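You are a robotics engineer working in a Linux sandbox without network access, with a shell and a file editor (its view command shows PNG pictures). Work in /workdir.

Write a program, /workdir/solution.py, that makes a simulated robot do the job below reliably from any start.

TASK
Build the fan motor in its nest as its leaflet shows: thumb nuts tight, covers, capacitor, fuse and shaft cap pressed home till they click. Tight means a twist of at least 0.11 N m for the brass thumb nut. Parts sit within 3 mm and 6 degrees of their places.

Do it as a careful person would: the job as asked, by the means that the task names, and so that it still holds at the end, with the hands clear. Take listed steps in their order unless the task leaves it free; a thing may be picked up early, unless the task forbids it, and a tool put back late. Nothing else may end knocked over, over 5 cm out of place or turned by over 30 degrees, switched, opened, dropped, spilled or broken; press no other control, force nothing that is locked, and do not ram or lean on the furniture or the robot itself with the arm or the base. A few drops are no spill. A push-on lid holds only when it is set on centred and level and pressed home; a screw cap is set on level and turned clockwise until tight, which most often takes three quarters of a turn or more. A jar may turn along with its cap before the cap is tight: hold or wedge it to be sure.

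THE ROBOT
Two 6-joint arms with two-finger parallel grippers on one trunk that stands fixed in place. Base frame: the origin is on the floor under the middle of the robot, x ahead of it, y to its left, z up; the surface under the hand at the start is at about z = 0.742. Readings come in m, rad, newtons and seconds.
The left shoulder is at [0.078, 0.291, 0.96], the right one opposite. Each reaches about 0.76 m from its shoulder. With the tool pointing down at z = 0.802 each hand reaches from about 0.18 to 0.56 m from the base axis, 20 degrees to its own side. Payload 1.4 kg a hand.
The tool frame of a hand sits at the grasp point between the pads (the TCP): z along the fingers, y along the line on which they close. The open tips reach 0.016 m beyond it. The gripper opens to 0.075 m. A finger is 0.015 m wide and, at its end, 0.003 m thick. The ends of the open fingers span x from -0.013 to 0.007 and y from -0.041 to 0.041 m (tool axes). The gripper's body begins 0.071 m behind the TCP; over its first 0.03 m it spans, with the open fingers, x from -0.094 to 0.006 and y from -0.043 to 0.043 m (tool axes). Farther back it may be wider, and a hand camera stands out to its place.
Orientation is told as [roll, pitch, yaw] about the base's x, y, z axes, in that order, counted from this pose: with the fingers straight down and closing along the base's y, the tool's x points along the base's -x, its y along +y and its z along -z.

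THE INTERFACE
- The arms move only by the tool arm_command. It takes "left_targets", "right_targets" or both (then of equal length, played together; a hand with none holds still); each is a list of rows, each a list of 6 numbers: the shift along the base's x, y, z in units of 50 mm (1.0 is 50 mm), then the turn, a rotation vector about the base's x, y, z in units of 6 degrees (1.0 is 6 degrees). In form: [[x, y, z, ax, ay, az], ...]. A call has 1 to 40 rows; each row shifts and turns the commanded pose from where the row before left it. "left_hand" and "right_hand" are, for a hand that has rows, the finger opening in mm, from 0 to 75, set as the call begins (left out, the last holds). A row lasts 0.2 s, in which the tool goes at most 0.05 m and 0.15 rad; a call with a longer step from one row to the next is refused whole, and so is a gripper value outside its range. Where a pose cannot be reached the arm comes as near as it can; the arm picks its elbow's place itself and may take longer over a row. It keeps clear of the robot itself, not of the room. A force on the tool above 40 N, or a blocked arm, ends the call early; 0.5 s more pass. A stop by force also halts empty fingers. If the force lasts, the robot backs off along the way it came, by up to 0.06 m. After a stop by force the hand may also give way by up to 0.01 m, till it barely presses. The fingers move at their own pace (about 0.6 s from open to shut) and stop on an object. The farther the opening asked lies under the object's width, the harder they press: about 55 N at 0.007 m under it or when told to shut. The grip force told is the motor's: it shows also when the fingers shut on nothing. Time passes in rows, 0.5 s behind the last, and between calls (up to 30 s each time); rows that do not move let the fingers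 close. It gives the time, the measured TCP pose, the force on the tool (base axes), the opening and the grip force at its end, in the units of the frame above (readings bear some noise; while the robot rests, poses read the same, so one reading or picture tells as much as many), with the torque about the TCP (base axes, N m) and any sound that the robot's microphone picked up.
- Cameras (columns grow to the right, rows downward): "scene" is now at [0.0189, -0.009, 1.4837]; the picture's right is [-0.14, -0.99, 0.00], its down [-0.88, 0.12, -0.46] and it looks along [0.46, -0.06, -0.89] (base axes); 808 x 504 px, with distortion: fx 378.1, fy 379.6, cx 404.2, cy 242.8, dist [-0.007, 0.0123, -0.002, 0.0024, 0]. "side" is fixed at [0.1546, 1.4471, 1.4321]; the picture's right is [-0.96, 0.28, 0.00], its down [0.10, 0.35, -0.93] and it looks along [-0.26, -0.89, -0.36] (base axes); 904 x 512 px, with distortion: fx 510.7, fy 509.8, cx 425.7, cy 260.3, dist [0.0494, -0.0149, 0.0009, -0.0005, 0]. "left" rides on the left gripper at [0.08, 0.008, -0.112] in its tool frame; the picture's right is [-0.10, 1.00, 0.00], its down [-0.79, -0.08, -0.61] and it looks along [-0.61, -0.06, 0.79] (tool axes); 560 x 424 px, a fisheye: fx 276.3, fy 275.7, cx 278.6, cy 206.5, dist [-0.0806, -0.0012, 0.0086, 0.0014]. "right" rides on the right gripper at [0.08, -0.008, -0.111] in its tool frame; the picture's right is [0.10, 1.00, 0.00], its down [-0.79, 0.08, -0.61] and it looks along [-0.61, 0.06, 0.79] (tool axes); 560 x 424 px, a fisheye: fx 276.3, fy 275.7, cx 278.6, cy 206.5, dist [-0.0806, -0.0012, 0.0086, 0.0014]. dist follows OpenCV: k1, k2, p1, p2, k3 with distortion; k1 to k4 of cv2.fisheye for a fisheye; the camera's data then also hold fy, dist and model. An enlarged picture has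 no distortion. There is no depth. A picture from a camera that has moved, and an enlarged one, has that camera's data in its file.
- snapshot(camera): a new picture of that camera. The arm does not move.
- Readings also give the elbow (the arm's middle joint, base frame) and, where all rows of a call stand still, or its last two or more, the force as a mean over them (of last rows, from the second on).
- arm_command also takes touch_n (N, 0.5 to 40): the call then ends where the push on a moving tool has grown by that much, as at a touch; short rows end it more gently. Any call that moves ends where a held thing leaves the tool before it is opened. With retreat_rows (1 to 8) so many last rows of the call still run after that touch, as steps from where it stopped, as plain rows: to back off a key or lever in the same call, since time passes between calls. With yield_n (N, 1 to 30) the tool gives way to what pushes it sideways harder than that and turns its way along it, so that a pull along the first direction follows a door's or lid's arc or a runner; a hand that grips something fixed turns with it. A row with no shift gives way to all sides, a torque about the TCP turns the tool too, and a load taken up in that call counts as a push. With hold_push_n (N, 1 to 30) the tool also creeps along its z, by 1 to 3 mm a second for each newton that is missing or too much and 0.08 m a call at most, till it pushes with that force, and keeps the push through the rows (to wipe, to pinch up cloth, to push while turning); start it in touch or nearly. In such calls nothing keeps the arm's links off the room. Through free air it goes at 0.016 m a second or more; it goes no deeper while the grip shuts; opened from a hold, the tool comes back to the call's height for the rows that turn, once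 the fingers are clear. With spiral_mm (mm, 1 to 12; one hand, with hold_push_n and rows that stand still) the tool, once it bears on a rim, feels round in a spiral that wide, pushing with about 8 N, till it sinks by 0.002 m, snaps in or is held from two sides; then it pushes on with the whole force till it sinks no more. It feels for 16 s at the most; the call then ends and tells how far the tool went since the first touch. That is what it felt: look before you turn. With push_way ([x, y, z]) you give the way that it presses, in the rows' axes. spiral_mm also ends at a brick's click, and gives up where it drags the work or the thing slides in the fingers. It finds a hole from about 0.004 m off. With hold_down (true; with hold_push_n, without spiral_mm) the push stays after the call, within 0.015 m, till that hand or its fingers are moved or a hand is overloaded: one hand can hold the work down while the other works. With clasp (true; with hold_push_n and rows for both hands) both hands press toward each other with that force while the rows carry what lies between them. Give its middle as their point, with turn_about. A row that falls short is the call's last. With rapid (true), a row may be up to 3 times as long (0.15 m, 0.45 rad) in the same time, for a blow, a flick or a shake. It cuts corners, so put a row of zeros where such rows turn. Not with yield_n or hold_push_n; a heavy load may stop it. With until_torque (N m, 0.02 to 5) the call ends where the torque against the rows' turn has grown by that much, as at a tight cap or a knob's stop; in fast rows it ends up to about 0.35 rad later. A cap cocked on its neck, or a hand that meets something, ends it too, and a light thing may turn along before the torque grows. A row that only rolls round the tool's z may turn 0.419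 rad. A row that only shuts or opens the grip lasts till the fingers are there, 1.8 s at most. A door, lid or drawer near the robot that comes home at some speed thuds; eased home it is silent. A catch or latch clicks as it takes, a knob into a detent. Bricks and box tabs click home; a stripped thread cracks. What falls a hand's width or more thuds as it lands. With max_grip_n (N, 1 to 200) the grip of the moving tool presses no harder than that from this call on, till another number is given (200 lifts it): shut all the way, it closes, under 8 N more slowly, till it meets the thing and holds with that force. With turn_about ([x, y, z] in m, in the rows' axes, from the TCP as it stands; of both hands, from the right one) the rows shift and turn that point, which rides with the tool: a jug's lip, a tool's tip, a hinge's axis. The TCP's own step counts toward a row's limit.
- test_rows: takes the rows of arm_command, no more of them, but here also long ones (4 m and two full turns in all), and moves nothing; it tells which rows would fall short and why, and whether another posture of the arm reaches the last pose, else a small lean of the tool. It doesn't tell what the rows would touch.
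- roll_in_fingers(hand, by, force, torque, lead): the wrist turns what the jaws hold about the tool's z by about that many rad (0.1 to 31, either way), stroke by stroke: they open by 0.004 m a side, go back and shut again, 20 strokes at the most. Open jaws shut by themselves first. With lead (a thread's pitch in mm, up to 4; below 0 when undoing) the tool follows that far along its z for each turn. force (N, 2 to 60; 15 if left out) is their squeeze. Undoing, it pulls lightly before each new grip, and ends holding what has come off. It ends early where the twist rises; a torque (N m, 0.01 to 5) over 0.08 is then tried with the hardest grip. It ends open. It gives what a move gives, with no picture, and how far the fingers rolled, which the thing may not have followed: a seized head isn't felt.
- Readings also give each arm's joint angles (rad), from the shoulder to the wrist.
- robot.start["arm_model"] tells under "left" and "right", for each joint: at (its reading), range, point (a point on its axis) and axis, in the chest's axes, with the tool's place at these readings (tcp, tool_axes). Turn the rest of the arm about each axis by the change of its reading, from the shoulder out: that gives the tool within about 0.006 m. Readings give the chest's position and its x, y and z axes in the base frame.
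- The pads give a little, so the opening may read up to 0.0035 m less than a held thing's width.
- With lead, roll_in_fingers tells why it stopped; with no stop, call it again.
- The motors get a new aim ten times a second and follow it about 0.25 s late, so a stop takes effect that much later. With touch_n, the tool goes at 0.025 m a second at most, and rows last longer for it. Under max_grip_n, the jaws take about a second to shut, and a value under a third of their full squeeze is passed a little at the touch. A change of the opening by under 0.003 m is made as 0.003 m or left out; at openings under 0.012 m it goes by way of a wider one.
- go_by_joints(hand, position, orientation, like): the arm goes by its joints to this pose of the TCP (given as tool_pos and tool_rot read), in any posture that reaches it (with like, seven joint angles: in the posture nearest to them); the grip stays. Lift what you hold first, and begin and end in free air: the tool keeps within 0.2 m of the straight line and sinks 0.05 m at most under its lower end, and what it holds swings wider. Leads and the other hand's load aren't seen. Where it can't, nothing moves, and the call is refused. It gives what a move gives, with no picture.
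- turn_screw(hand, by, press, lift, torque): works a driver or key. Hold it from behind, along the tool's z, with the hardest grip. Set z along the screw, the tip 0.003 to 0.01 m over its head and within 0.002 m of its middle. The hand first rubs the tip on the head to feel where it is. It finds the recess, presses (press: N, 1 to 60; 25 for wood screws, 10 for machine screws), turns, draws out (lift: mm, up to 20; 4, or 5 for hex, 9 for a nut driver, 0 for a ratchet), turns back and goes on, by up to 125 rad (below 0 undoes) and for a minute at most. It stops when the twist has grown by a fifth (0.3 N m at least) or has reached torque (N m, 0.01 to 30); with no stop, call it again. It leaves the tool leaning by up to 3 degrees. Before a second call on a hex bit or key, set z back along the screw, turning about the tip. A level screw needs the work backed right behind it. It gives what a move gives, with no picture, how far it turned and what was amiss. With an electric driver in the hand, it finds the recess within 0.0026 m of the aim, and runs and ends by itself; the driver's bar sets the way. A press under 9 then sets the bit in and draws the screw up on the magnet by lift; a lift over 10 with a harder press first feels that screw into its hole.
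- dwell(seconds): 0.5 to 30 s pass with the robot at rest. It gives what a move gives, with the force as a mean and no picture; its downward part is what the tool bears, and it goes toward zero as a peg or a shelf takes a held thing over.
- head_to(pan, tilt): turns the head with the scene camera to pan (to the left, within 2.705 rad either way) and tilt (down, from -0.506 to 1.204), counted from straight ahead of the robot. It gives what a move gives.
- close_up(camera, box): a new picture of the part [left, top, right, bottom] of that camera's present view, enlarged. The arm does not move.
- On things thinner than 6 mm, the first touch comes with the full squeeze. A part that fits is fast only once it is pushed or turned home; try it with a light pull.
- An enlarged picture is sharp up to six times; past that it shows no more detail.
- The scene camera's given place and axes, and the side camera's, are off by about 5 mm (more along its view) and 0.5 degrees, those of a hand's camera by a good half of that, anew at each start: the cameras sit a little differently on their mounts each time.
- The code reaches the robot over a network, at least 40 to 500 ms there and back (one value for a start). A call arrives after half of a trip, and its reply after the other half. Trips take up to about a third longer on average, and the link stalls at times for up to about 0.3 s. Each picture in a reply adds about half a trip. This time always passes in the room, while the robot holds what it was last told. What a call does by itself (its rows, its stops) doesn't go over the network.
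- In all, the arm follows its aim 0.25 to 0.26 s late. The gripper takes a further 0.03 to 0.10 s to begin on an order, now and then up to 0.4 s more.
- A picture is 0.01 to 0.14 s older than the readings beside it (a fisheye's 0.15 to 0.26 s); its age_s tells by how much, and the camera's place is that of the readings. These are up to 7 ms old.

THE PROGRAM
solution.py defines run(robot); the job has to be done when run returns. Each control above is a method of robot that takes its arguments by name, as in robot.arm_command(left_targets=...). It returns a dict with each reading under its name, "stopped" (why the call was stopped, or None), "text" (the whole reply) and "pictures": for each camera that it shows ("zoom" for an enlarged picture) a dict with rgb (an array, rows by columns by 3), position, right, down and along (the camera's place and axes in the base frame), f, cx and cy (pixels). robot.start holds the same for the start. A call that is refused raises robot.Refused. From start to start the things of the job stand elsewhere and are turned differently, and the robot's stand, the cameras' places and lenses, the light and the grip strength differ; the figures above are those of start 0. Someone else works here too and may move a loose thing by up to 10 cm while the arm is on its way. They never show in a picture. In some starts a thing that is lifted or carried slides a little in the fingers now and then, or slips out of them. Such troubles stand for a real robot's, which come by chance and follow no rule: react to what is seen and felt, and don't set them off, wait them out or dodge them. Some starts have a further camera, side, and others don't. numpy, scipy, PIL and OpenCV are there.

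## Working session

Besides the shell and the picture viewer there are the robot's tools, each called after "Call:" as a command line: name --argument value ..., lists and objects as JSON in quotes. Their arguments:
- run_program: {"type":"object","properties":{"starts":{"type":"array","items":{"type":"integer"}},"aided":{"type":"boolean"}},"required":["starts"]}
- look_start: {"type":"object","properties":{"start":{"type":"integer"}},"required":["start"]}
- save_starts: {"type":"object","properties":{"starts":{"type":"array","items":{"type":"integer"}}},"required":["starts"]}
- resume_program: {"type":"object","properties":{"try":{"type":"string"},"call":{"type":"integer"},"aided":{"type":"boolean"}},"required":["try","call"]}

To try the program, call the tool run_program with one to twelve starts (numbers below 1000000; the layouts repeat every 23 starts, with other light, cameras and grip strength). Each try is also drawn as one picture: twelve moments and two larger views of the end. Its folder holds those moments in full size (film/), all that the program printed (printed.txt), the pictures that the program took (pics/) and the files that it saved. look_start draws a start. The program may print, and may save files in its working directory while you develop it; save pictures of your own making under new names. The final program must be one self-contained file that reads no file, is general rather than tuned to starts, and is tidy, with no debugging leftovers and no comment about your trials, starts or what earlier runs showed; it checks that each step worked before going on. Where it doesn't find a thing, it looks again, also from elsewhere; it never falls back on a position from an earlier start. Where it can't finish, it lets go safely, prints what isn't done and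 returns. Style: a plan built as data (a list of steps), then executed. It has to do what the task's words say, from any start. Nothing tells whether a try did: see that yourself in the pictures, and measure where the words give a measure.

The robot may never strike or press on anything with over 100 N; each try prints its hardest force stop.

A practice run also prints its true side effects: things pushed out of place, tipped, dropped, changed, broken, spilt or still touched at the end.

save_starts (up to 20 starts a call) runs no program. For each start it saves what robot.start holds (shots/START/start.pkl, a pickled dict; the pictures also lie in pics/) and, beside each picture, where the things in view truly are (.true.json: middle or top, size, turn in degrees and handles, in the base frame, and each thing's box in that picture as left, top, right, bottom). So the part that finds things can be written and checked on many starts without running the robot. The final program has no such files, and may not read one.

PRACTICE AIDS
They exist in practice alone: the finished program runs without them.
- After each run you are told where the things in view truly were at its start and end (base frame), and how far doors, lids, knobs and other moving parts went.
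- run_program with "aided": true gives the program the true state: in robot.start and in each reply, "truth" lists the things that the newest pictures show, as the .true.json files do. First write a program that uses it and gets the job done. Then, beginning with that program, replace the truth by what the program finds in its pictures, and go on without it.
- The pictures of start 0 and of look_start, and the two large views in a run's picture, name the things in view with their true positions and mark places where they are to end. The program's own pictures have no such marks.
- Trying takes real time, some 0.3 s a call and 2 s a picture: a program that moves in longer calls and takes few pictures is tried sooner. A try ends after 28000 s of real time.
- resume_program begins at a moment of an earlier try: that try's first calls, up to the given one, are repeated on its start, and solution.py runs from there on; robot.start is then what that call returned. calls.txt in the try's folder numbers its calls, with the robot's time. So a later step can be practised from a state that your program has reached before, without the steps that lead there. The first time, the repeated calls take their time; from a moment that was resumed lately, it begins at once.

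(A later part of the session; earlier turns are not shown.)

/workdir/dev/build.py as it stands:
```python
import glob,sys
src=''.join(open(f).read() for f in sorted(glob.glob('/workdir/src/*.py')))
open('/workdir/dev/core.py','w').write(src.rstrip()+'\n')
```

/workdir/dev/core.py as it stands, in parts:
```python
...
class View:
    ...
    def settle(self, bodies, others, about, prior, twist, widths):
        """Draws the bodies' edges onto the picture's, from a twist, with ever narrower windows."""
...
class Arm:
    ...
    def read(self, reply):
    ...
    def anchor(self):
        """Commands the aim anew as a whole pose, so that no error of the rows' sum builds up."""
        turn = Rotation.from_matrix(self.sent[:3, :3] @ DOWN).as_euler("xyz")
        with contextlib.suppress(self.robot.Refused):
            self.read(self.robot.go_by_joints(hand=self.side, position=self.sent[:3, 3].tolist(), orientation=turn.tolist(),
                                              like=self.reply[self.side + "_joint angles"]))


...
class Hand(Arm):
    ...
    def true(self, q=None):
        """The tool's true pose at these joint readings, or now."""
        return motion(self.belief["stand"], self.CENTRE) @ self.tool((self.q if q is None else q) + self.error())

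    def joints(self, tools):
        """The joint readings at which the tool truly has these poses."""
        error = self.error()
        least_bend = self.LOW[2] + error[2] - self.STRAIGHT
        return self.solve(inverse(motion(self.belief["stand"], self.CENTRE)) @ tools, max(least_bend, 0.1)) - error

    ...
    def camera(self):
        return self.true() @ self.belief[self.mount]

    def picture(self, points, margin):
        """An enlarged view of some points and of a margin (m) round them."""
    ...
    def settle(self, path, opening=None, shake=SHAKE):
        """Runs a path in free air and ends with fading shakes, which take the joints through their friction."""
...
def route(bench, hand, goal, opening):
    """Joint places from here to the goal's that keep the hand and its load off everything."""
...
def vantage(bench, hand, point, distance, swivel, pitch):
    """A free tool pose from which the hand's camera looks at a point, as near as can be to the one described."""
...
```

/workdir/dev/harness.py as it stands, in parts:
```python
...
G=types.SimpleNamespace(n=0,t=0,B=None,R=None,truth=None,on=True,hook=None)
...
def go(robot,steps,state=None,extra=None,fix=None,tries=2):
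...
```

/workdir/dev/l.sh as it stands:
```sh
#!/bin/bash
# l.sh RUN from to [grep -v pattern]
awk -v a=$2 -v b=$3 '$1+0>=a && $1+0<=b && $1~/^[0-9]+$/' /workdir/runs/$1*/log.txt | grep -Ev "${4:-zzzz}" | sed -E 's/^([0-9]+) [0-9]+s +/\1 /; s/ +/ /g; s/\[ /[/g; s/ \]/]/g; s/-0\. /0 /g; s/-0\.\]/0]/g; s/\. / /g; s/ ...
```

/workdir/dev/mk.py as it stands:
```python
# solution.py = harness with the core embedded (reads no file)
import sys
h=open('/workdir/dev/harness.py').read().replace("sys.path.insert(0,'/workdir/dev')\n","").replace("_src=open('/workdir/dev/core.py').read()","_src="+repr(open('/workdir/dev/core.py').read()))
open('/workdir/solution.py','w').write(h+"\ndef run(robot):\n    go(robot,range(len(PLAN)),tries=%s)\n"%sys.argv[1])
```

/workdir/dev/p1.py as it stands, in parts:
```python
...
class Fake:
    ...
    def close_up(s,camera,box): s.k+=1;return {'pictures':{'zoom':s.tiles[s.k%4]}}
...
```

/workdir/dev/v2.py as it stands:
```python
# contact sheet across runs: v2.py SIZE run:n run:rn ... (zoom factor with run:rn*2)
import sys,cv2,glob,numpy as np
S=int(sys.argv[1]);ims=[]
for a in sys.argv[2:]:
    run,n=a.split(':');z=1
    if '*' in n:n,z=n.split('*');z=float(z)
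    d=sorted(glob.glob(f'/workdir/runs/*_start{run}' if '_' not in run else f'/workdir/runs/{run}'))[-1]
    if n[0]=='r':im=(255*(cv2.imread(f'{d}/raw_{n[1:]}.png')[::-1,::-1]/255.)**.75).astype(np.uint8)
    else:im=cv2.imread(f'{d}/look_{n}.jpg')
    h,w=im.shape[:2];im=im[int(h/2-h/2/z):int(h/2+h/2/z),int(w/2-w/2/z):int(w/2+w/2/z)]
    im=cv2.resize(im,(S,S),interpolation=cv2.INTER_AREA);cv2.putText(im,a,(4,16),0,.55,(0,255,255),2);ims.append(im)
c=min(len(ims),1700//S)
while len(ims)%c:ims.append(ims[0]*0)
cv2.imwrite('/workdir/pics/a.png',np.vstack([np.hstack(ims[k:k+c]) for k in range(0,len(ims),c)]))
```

```bash
cd /workdir; bash dev/l.sh 045_start157 30 104 marks | cut -c1-200; python dev/v2.py 420 $(ls runs/045_start157/look_*.jpg | sed 's/.*look_//;s/.jpg//' | sort -n | sed 's/^/045_start157:/' | head -12)
```

```text
30 ==== STEP 3 set the fuse in
30 PLAN fuse None
30 PLAN fuse None
30 PLAN fuse left pitch 50>50 final True cost 4.8 open 38 goal at [-180.3 -112.1 7] tilt [47.6 -31.8] yaw -46.4
31 r travel.park 29 tcp [119 -503.9 999.2] F [0.1 -0.9 1.3] w50.0 g0 
34 l travel.settle 43 tcp [692.9 168.1 818] F [2.3 -0.1 -0.1] w38.1 g0 
35 see fuse ok sup 0.71 n182 d [2.2 -2.8 3.5] [-1 -1.4 1.8] at [109.6 117.8 6.9] tilt [56.7 8.2] yaw 2.3
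36 l approach.settle 17 tcp [692.4 165.2 829.8] F [-2.1 -0.6 0.4] w38.1 g0 
37 see fuse ok sup 0.69 n171 d [0.3 0.7 -0.6] [-0.2 0 0] at [109.5 118.1 6.9] tilt [56.7 8.2] yaw -1.9
38 l approach.settle 16 tcp [693.4 166.9 825.7] F [-1.5 1.3 -0.5] w38.1 g0 
39 see fuse ok sup 0.69 n175 d [0.4 1 0.3] [0.1 0.1 0.1] at [109.6 118.3 6.9] tilt [56.7 8.2] yaw -4.2
40 l descend.glide 15 tcp [714.9 151.8 783.8] F [1.7 -0.1 -0.1] w38.1 g0 
41 see fuse NO sup 0.31 n205 d [0.8 11.5 -9.7] [0.8 1.4 1] at [109.6 118.3 6.9] tilt [56.7 8.2] yaw -4.2
42 l descend.glide 4 tcp [714.7 151.5 775.6] F [-0.7 -0.2 0.1] w38.1 g0 
43 l descend.glide 5 tcp [716.8 152 764.4] F [-1 0.4 0.1] w38.1 g0 
44 l home_in.nudge 2 tcp [720.4 150.6 764.9] F [0.3 0.2 -0.1] w38.1 g0 
45 l home_in.nudge 2 tcp [720.5 149.8 763.6] F [-0.3 -1 0.2] w38.1 g0 
46 l home_in.nudge 2 tcp [718.6 150.9 764.3] F [-0.6 0.6 0.1] w38.1 g0 
47 l take.grip 7 tcp [716.5 152.8 764.6] F [-1 -0.1 -0.5] w0.0 g6 
48 l take.let_go 2 tcp [716.2 152.3 764] F [0.5 -0.7 1.4] w0.0 g6 
49 l let_go.grip 2 tcp [716.4 152.5 763.6] F [-0.1 0.4 0.3] w8.1 g0 
50 l withdraw.glide 10 tcp [717.1 152.7 799.1] F [1.3 -0.3 -1.1] w8.1 g0 
50 PRINT Trouble: the fingers did not close on the fuse
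51 l clear_hands.park 30 tcp [117.5 524.5 993.9] F [1.3 2.1 0.7] w8.1 g0 
55 SURVEY lost []
55 PLAN fuse None
55 PLAN fuse None
55 PLAN fuse None
55 PLAN fuse None
55 PLAN fuse left pitch 53>53 final True cost 12.9 open 42 goal at [-115.1 -187.8 7] tilt [4.4 57.1] yaw 70.5
58 l travel.settle 45 tcp [732.8 188.7 823.3] F [0.5 -1.7 0.5] w42.1 g0 
59 see fuse ok sup 0.67 n162 d [0.2 1 3.8] [-0.5 0 2.4] at [125.7 177.9 7] tilt [56.8 7.9] yaw -72.6
60 l approach.settle 16 tcp [739.4 189.9 833.3] F [-1 -1 0.5] w42.1 g0 
61 see fuse ok sup 0.68 n143 d [0 0.4 0.6] [-0.1 0.1 0] at [125.6 178 7] tilt [56.8 7.8] yaw -78.9
62 l approach.settle 16 tcp [734.9 190 824.5] F [-0.3 0.4 0.1] w42.1 g0 
63 see fuse ok sup 0.69 n160 d [-0.4 -0.3 0.4] [0 0 -0.1] at [125.5 177.9 7] tilt [56.8 7.8] yaw -81.2
64 l approach.settle 16 tcp [734.4 189.8 827.2] F [-0.3 -0.5 1] w42.1 g0 
65 l descend.glide 15 tcp [755 170.8 791.9] F [-3.1 0 0.4] w42.1 g0 
66 see fuse ok sup 0.70 n260 d [1.3 6.2 5.7] [0.1 -0.6 1] at [124.5 178.3 7] tilt [56.7 8.1] yaw -84.7
67 l descend.glide 5 tcp [756.8 174.8 783.5] F [-3.2 0.4 0.5] w42.1 g0 
68 l home_in.nudge 2 tcp [760 174.6 785.8] F [-1.7 0.4 0.7] w42.1 g0 
69 l home_in.nudge 2 tcp [757.6 173 781.1] F [-0.2 -0.5 -0.3] w42.1 g0 
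70 l descend.glide 6 tcp [764.5 178.6 773.2] F [-2.3 0.2 0.5] w42.1 g0 
71 l home_in.nudge 2 tcp [764.6 177.9 771.8] F [-1.8 0.8 4.6] w42.1 g0 
72 l take.grip 7 tcp [761.8 180.4 766] F [0.6 -0.3 1.2] w0.0 g42 
73 l take.let_go 2 tcp [763.3 180 770.9] F [-2.2 0.4 -0.4] w0.0 g42 
74 l let_go.grip 2 tcp [762.5 179.2 768.3] F [1.3 0.5 -0.2] w8.1 g0 
75 l withdraw.glide 10 tcp [751.4 167.3 797.4] F [2.7 -0.7 -1.1] w8.1 g0 
75 PRINT Trouble: the fingers did not close on the fuse
76 l clear_hands.park 31 tcp [113.4 513.1 992.9] F [-0.6 -1.4 -0.8] w8.1 g0 
80 SURVEY lost []
80 PLAN fuse None
80 PLAN fuse None
80 PLAN fuse None
80 PLAN fuse None
80 PLAN fuse left pitch 53>53 final True cost 13.5 open 41 goal at [-104.2 -144.6 7] tilt [21.3 53.2] yaw -24.7
83 l travel.settle 45 tcp [734.1 183.5 829.2] F [-0.7 0.7 -1] w41.0 g0 
84 see fuse ok sup 0.59 n155 d [7.9 5.3 1.7] [0.3 -1.3 0] at [124.9 180.4 7] tilt [56.7 8] yaw -39.7
85 l approach.settle 16 tcp [735.9 182.6 826.3] F [-1.8 0.7 0.9] w41.0 g0 
86 see fuse ok sup 0.57 n155 d [3.1 1.6 -0.3] [0 -0.4 0] at [125.1 180.9 7] tilt [56.7 8] yaw -21.3
87 l descend.glide 15 tcp [758.7 170.8 791.5] F [-2.2 0.6 1] w41.0 g0 
88 see fuse ok sup 0.56 n286 d [3.2 10.6 7.2] [0.4 0 0.6] at [124.1 182 7] tilt [56.7 8.1] yaw -39.7
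89 l descend.glide 6 tcp [762.2 175.3 784.7] F [-3.7 0.7 -0.1] w41.0 g0 
90 l home_in.nudge 2 tcp [762.2 173.5 784.1] F [-2.1 0.2 1.1] w41.0 g0 
91 l home_in.nudge 2 tcp [761.3 173 781.9] F [0.5 -0.5 0] w41.0 g0 
92 l descend.glide 6 tcp [763.4 178.6 772.1] F [-2.7 0.5 2] w41.0 g0 
93 l home_in.nudge 2 tcp [769.3 179.4 771.7] F [-4.3 1 1.8] w41.0 g0 
94 l home_in.nudge 2 tcp [770.3 178.3 772.4] F [1.8 -0.3 1.1] w41.0 g0 
95 l home_in.nudge 2 tcp [769.2 178.8 772.7] F [3.2 -0.6 -0.4] w41.0 g0 
96 l take.grip 7 tcp [765.4 180.2 771.6] F [-1.6 -0.1 -0.1] w0.0 g6 
97 l take.let_go 2 tcp [764.5 179.8 769.2] F [2.2 -0.3 -0.8] w0.0 g6 
98 l let_go.grip 2 tcp [762.4 179.4 764.6] F [3.8 -0.4 -1] w8.1 g0 
99 l withdraw.glide 10 tcp [752.1 166.4 790] F [2.5 -0.1 -0.8] w8.1 g0 
99 PRINT Trouble: the fingers did not close on the fuse
100 l clear_hands.park 32 tcp [113.5 514.6 992.8] F [-0.5 -0.2 -0.9] w8.1 g0 
104 SURVEY lost []
```

View /workdir/pics/a.png

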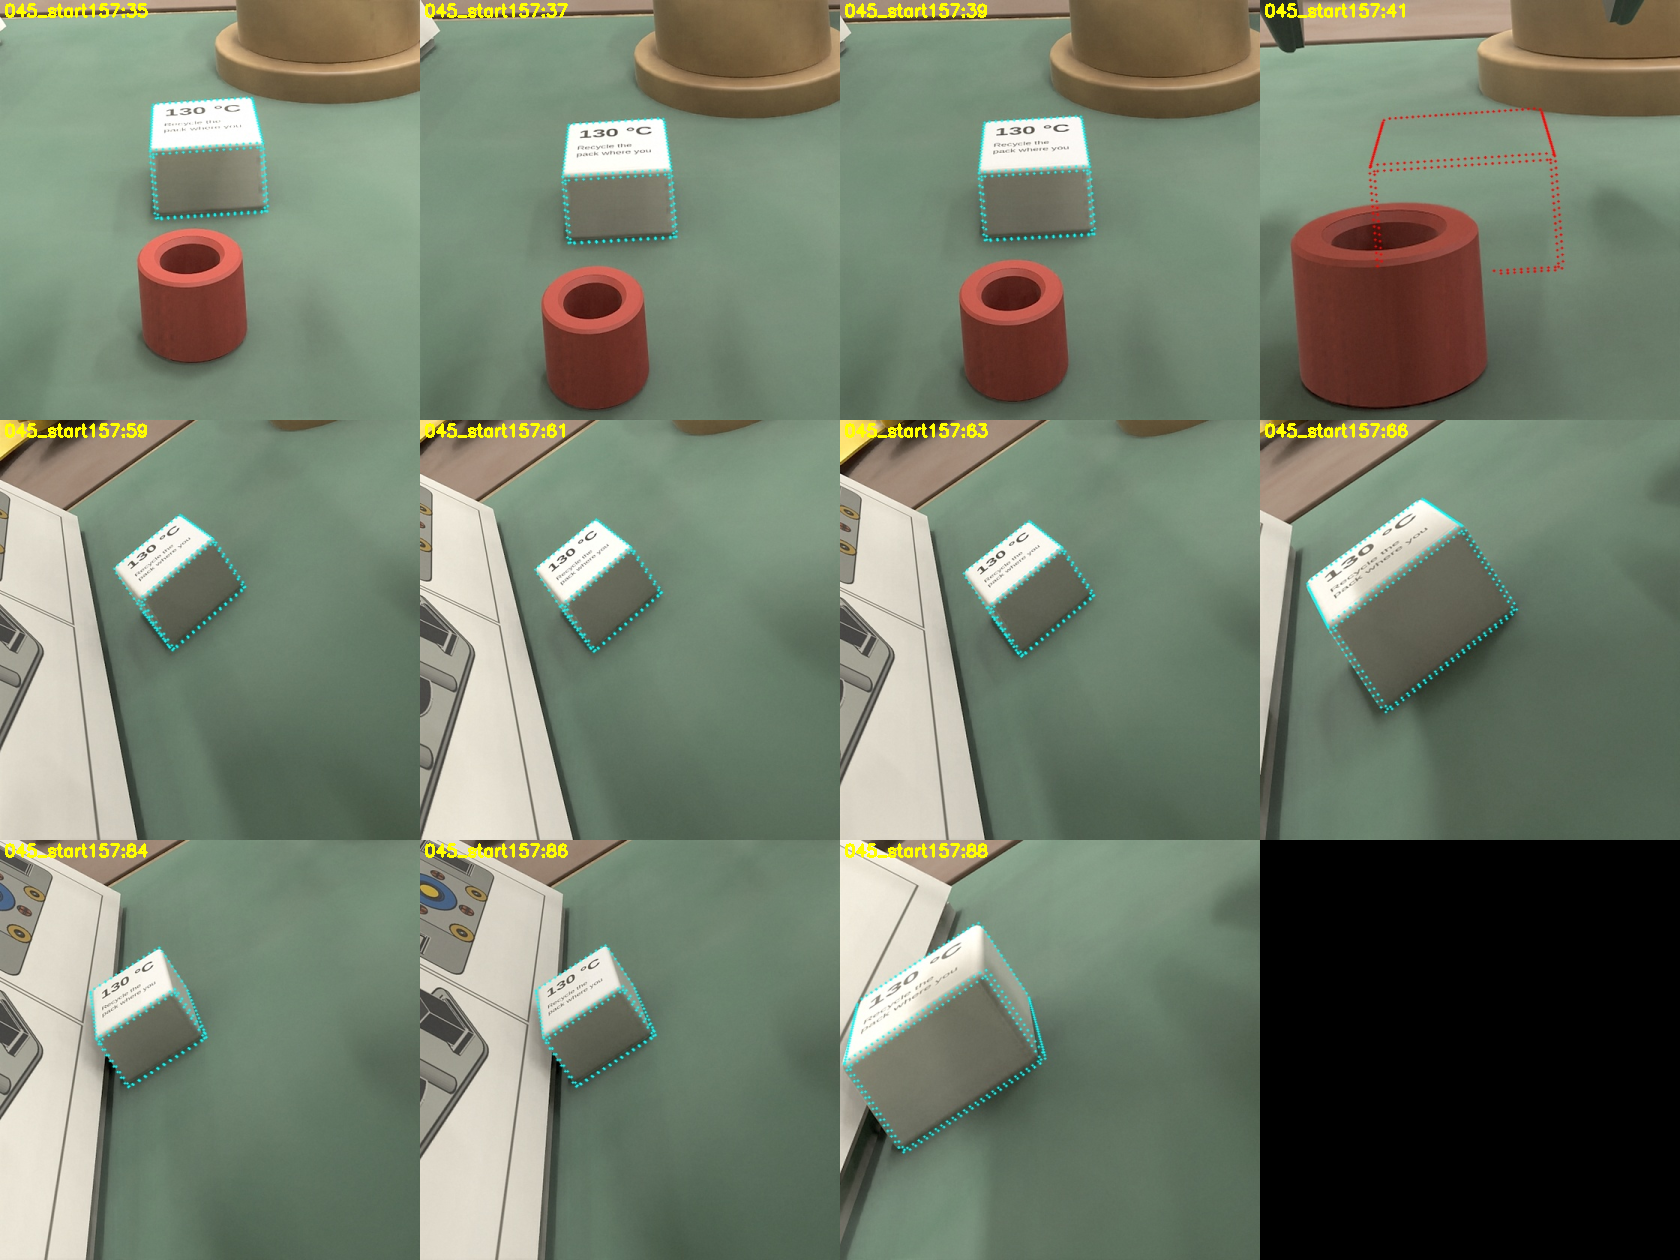

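```bash
cd /workdir
grep -n "offsets left" runs/043_start157/log.txt; sed -n 66,76p runs/045_start157/calls.txt; cat > solution.py <<'E'
import sys;sys.path.insert(0,'/workdir/dev')
from harness import *
def run(robot):
    def extra(B):
        for h in B.hands:
            h.robot=G.R;h.read(robot.start);h.aim,h.sent=h.q,h.reading
        L,R=B.hands
        sv=lambda n,p:cv2.imwrite(n+'.png',p['rgb'][...,::-1])
        sv('hand',G.R.close_up(camera='left',box=[180,100,380,300])['pictures']['zoom'])
        tip=L.true()[:3,3];cam=L.camera()[:3,3]
        print('tip',tip*1e3,'cam',cam*1e3,L.q.round(3).tolist(),robot.start['left_joint angles'])
        T=vantage(B,R,tip,0.3,0.7,1.1)
        R.anchor();R.settle(route(B,R,R.joints(T),0.075),0.075)
        V=R.picture(np.array([tip,cam]),0.03);cv2.imwrite('side0.png',V.rgb[::-1,::-1,::-1])
        V=R.picture(np.array([tip]),0.03);cv2.imwrite('tip0.png',V.rgb[::-1,::-1,::-1])
    go(robot,[],('043_start157',30),extra)
E
```

```text
12:17 49s offsets left [ 13.3  -9.9   8.8 -52.5 -49.7 -61.3] trim [ 0.3 -2.5 -1.2 -0.3 -0.3  0.4]
66 175.8 s close_up
67 177.6 s arm_command
68 178.6 s arm_command
69 179.6 s arm_command
70 181.4 s arm_command
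71 182.5 s arm_command
72 186.7 s arm_command
73 187.8 s arm_command
74 189.0 s arm_command
75 191.7 s arm_command
76 198.6 s arm_command
```

Call:
resume_program --try "045_start157" --call 71

```text
start 157: the program ran to its end; ended at 195 s after 6 calls; force stops 0; side effects: none; picture: runs/046_start157/film.png
truly, at the start (base frame, m): stator middle [0.453, 0.304, 0.763], turned 54.0 degrees; rotor middle [0.778, 0.018, 0.809], turned 125.0 degrees; front motor shield middle [0.648, 0.024, 0.756], turned -55.0 degrees; bronze bush middle [0.431, 0.214, 0.752], turned -35.0 degrees; felt ring middle [0.281, 0.205, 0.75], turned 135.0 degrees; red spacer middle [0.682, 0.176, 0.748], turned -28.0 degrees; bronze bush middle [0.431, 0.047, 0.752], turned -85.0 degrees; felt ring middle [0.369, 0.245, 0.75], turned -98.0 degrees; red spacer middle [0.403, 0.003, 0.748], turned 124.0 degrees; brass thumb nut middle [0.638, 0.206, 0.749], turned -12.0 degrees; brass thumb nut middle [0.664, -0.142, 0.749], turned -113.0 degrees; brass thumb nut middle [0.612, -0.136, 0.749], turned 41.0 degrees; brass thumb nut middle [0.435, -0.018, 0.749], turned -52.0 degrees; black bearing cover middle [0.303, 0.134, 0.754], turned -169.0 degrees; blue bearing cover middle [0.459, 0.107, 0.754], turned -2.0 degrees; black capacitor middle [0.545, -0.008, 0.751], turned 151.0 degrees
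truly, at the end (base frame, m): stator middle [0.453, 0.304, 0.763], turned 54.0 degrees; rotor middle [0.778, 0.018, 0.809], turned 125.0 degrees; front motor shield middle [0.648, 0.024, 0.756], turned -55.0 degrees; bronze bush middle [0.431, 0.214, 0.752], turned -35.0 degrees; felt ring middle [0.281, 0.205, 0.75], turned 135.0 degrees; red spacer middle [0.682, 0.176, 0.748], turned -28.0 degrees; bronze bush middle [0.431, 0.047, 0.752], turned -85.0 degrees; felt ring middle [0.369, 0.245, 0.75], turned -98.0 degrees; red spacer middle [0.403, 0.003, 0.748], turned 124.0 degrees; brass thumb nut middle [0.638, 0.206, 0.749], turned -12.0 degrees; brass thumb nut middle [0.664, -0.142, 0.749], turned -113.0 degrees; brass thumb nut middle [0.612, -0.136, 0.749], turned 41.0 degrees; brass thumb nut middle [0.435, -0.018, 0.749], turned -52.0 degrees; black bearing cover middle [0.303, 0.134, 0.754], turned -169.0 degrees; blue bearing cover middle [0.459, 0.107, 0.754], turned -2.0 degrees; black capacitor middle [0.545, -0.008, 0.751], turned 151.0 degrees
tip [766.2 179.1 778.7] cam [677.7 278.8 785.9] [-0.179, 1.494, -1.055, 0.172, -0.176, 0.803] [0.18, 1.496, 0.0, 0.511, 0.175, 1.395, -0.803]
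done 36 calls
```

```bash
cd /workdir/runs/046_start157; python -c "
import cv2,numpy as np
a=[cv2.resize(cv2.imread(f),(560,560)) for f in ('hand.png','side0.png','tip0.png')];a[0]=a[0][::-1,::-1]
cv2.imwrite('/workdir/pics/a.png',(255*(np.hstack(a)/255.)**.7).astype(np.uint8))"
```

```text
(no output)
```

View /workdir/pics/a.png

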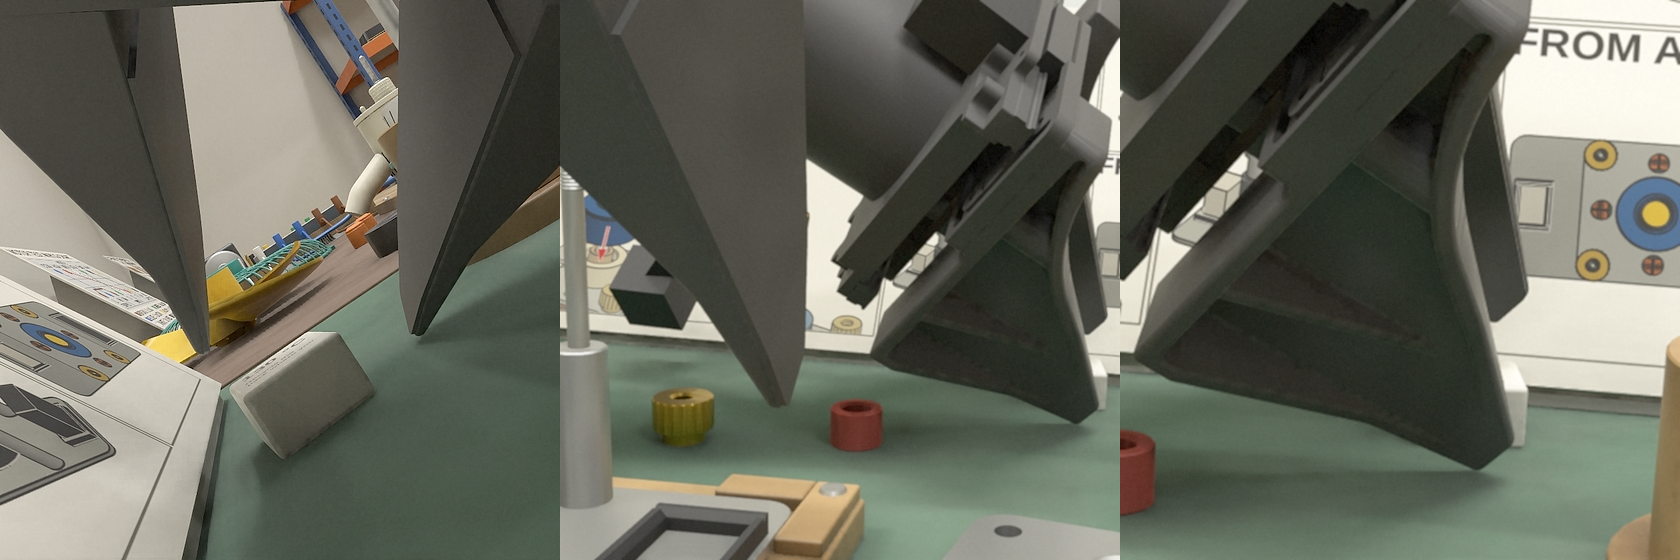

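```bash
cd /workdir; cat dev/p3.sh; cd dev; (timeout 560 bash p3.sh 2>&1 | tail -30 | cut -c1-250)
```

```text
cd /workdir/dev; (python p3.py 0 2 4 6 8 10 12 14 16 18 > /tmp/o1 2>&1 & python p3.py 1 3 5 7 9 11 13 15 17 19 > /tmp/o2 2>&1; wait); cat /tmp/o1 /tmp/o2 | sort -n
0 fuse:r10>10,r50>-40,r8>8,l28>28 102s
1 [shaft cap r38~-0 c3.7 >0.29] 17s
2 [shaft cap r53~29 c15.3 >0.33] l22/64 21s
3  18s
4 fuse:r34>34,l10>10,r50>-40,r4>4 [shaft cap r30 c6.8 >0.36] rotor:r-31>52R 19s
5  24s
6 fuse:r42>42,r10>10,r-38>52,l28>28 rotor:l38>38,l-34>56 23s
7 [nut l12~-19 c7.5 >0.38] [shaft cap l30 c4.4 >0.42] rotor:l34>26R,r-30>60R l15/64 19s
8 [capacitor r30~0 c2.0 >0.34] [shaft cap r30 c6.6 >0.42] 16s
9  19s
10 l22/64 19s
11 bush:l24>24,l16>16 rotor:r-9>76R 20s
12 bush:l28>28,r16>16 [shield r28 c3.2 >0.41] STUCK:nut l19/64 [stand r48 c4.6 >0.39] [nut r50~-39 c14.0 >0.34] nut:r16>16 back:(np.True_, np.float64(4.7)) 18s
13  17s
14 [stand r40 c3.8 >0.43] [shaft cap r56~0 c8.4 >0.37] rotor:r42>38R,l-34>56R r45/64 back:(np.True_, np.float64(3.8)) 17s
15 bush:l24>24,r16>16 felt :r24>24,r-16>-16 d10 19s
16 [stand r48 c4.6 >0.61] [shaft cap r53~21 c9.9 >0.34] l22/64 back:(np.True_, np.float64(4.6)) 18s
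17 [shield r24 c3.0 >0.39] [stand r44 c5.9 >0.49] [shaft cap r38~0 c2.3 >0.38] r22/64 back:(np.True_, np.float64(4.7)) 22s
18  30s
19 [fuse l50~-0 c3.7 >0.34] fuse:l10>10,l-38>52,l28>28 l49/24 16s
```

```bash
cd /workdir; python dev/build.py; python dev/mk.py 5; free -m | head -2
```

```text
               total        used        free      shared  buff/cache   available
Mem:            3984         363        3248          13         645        3621
```

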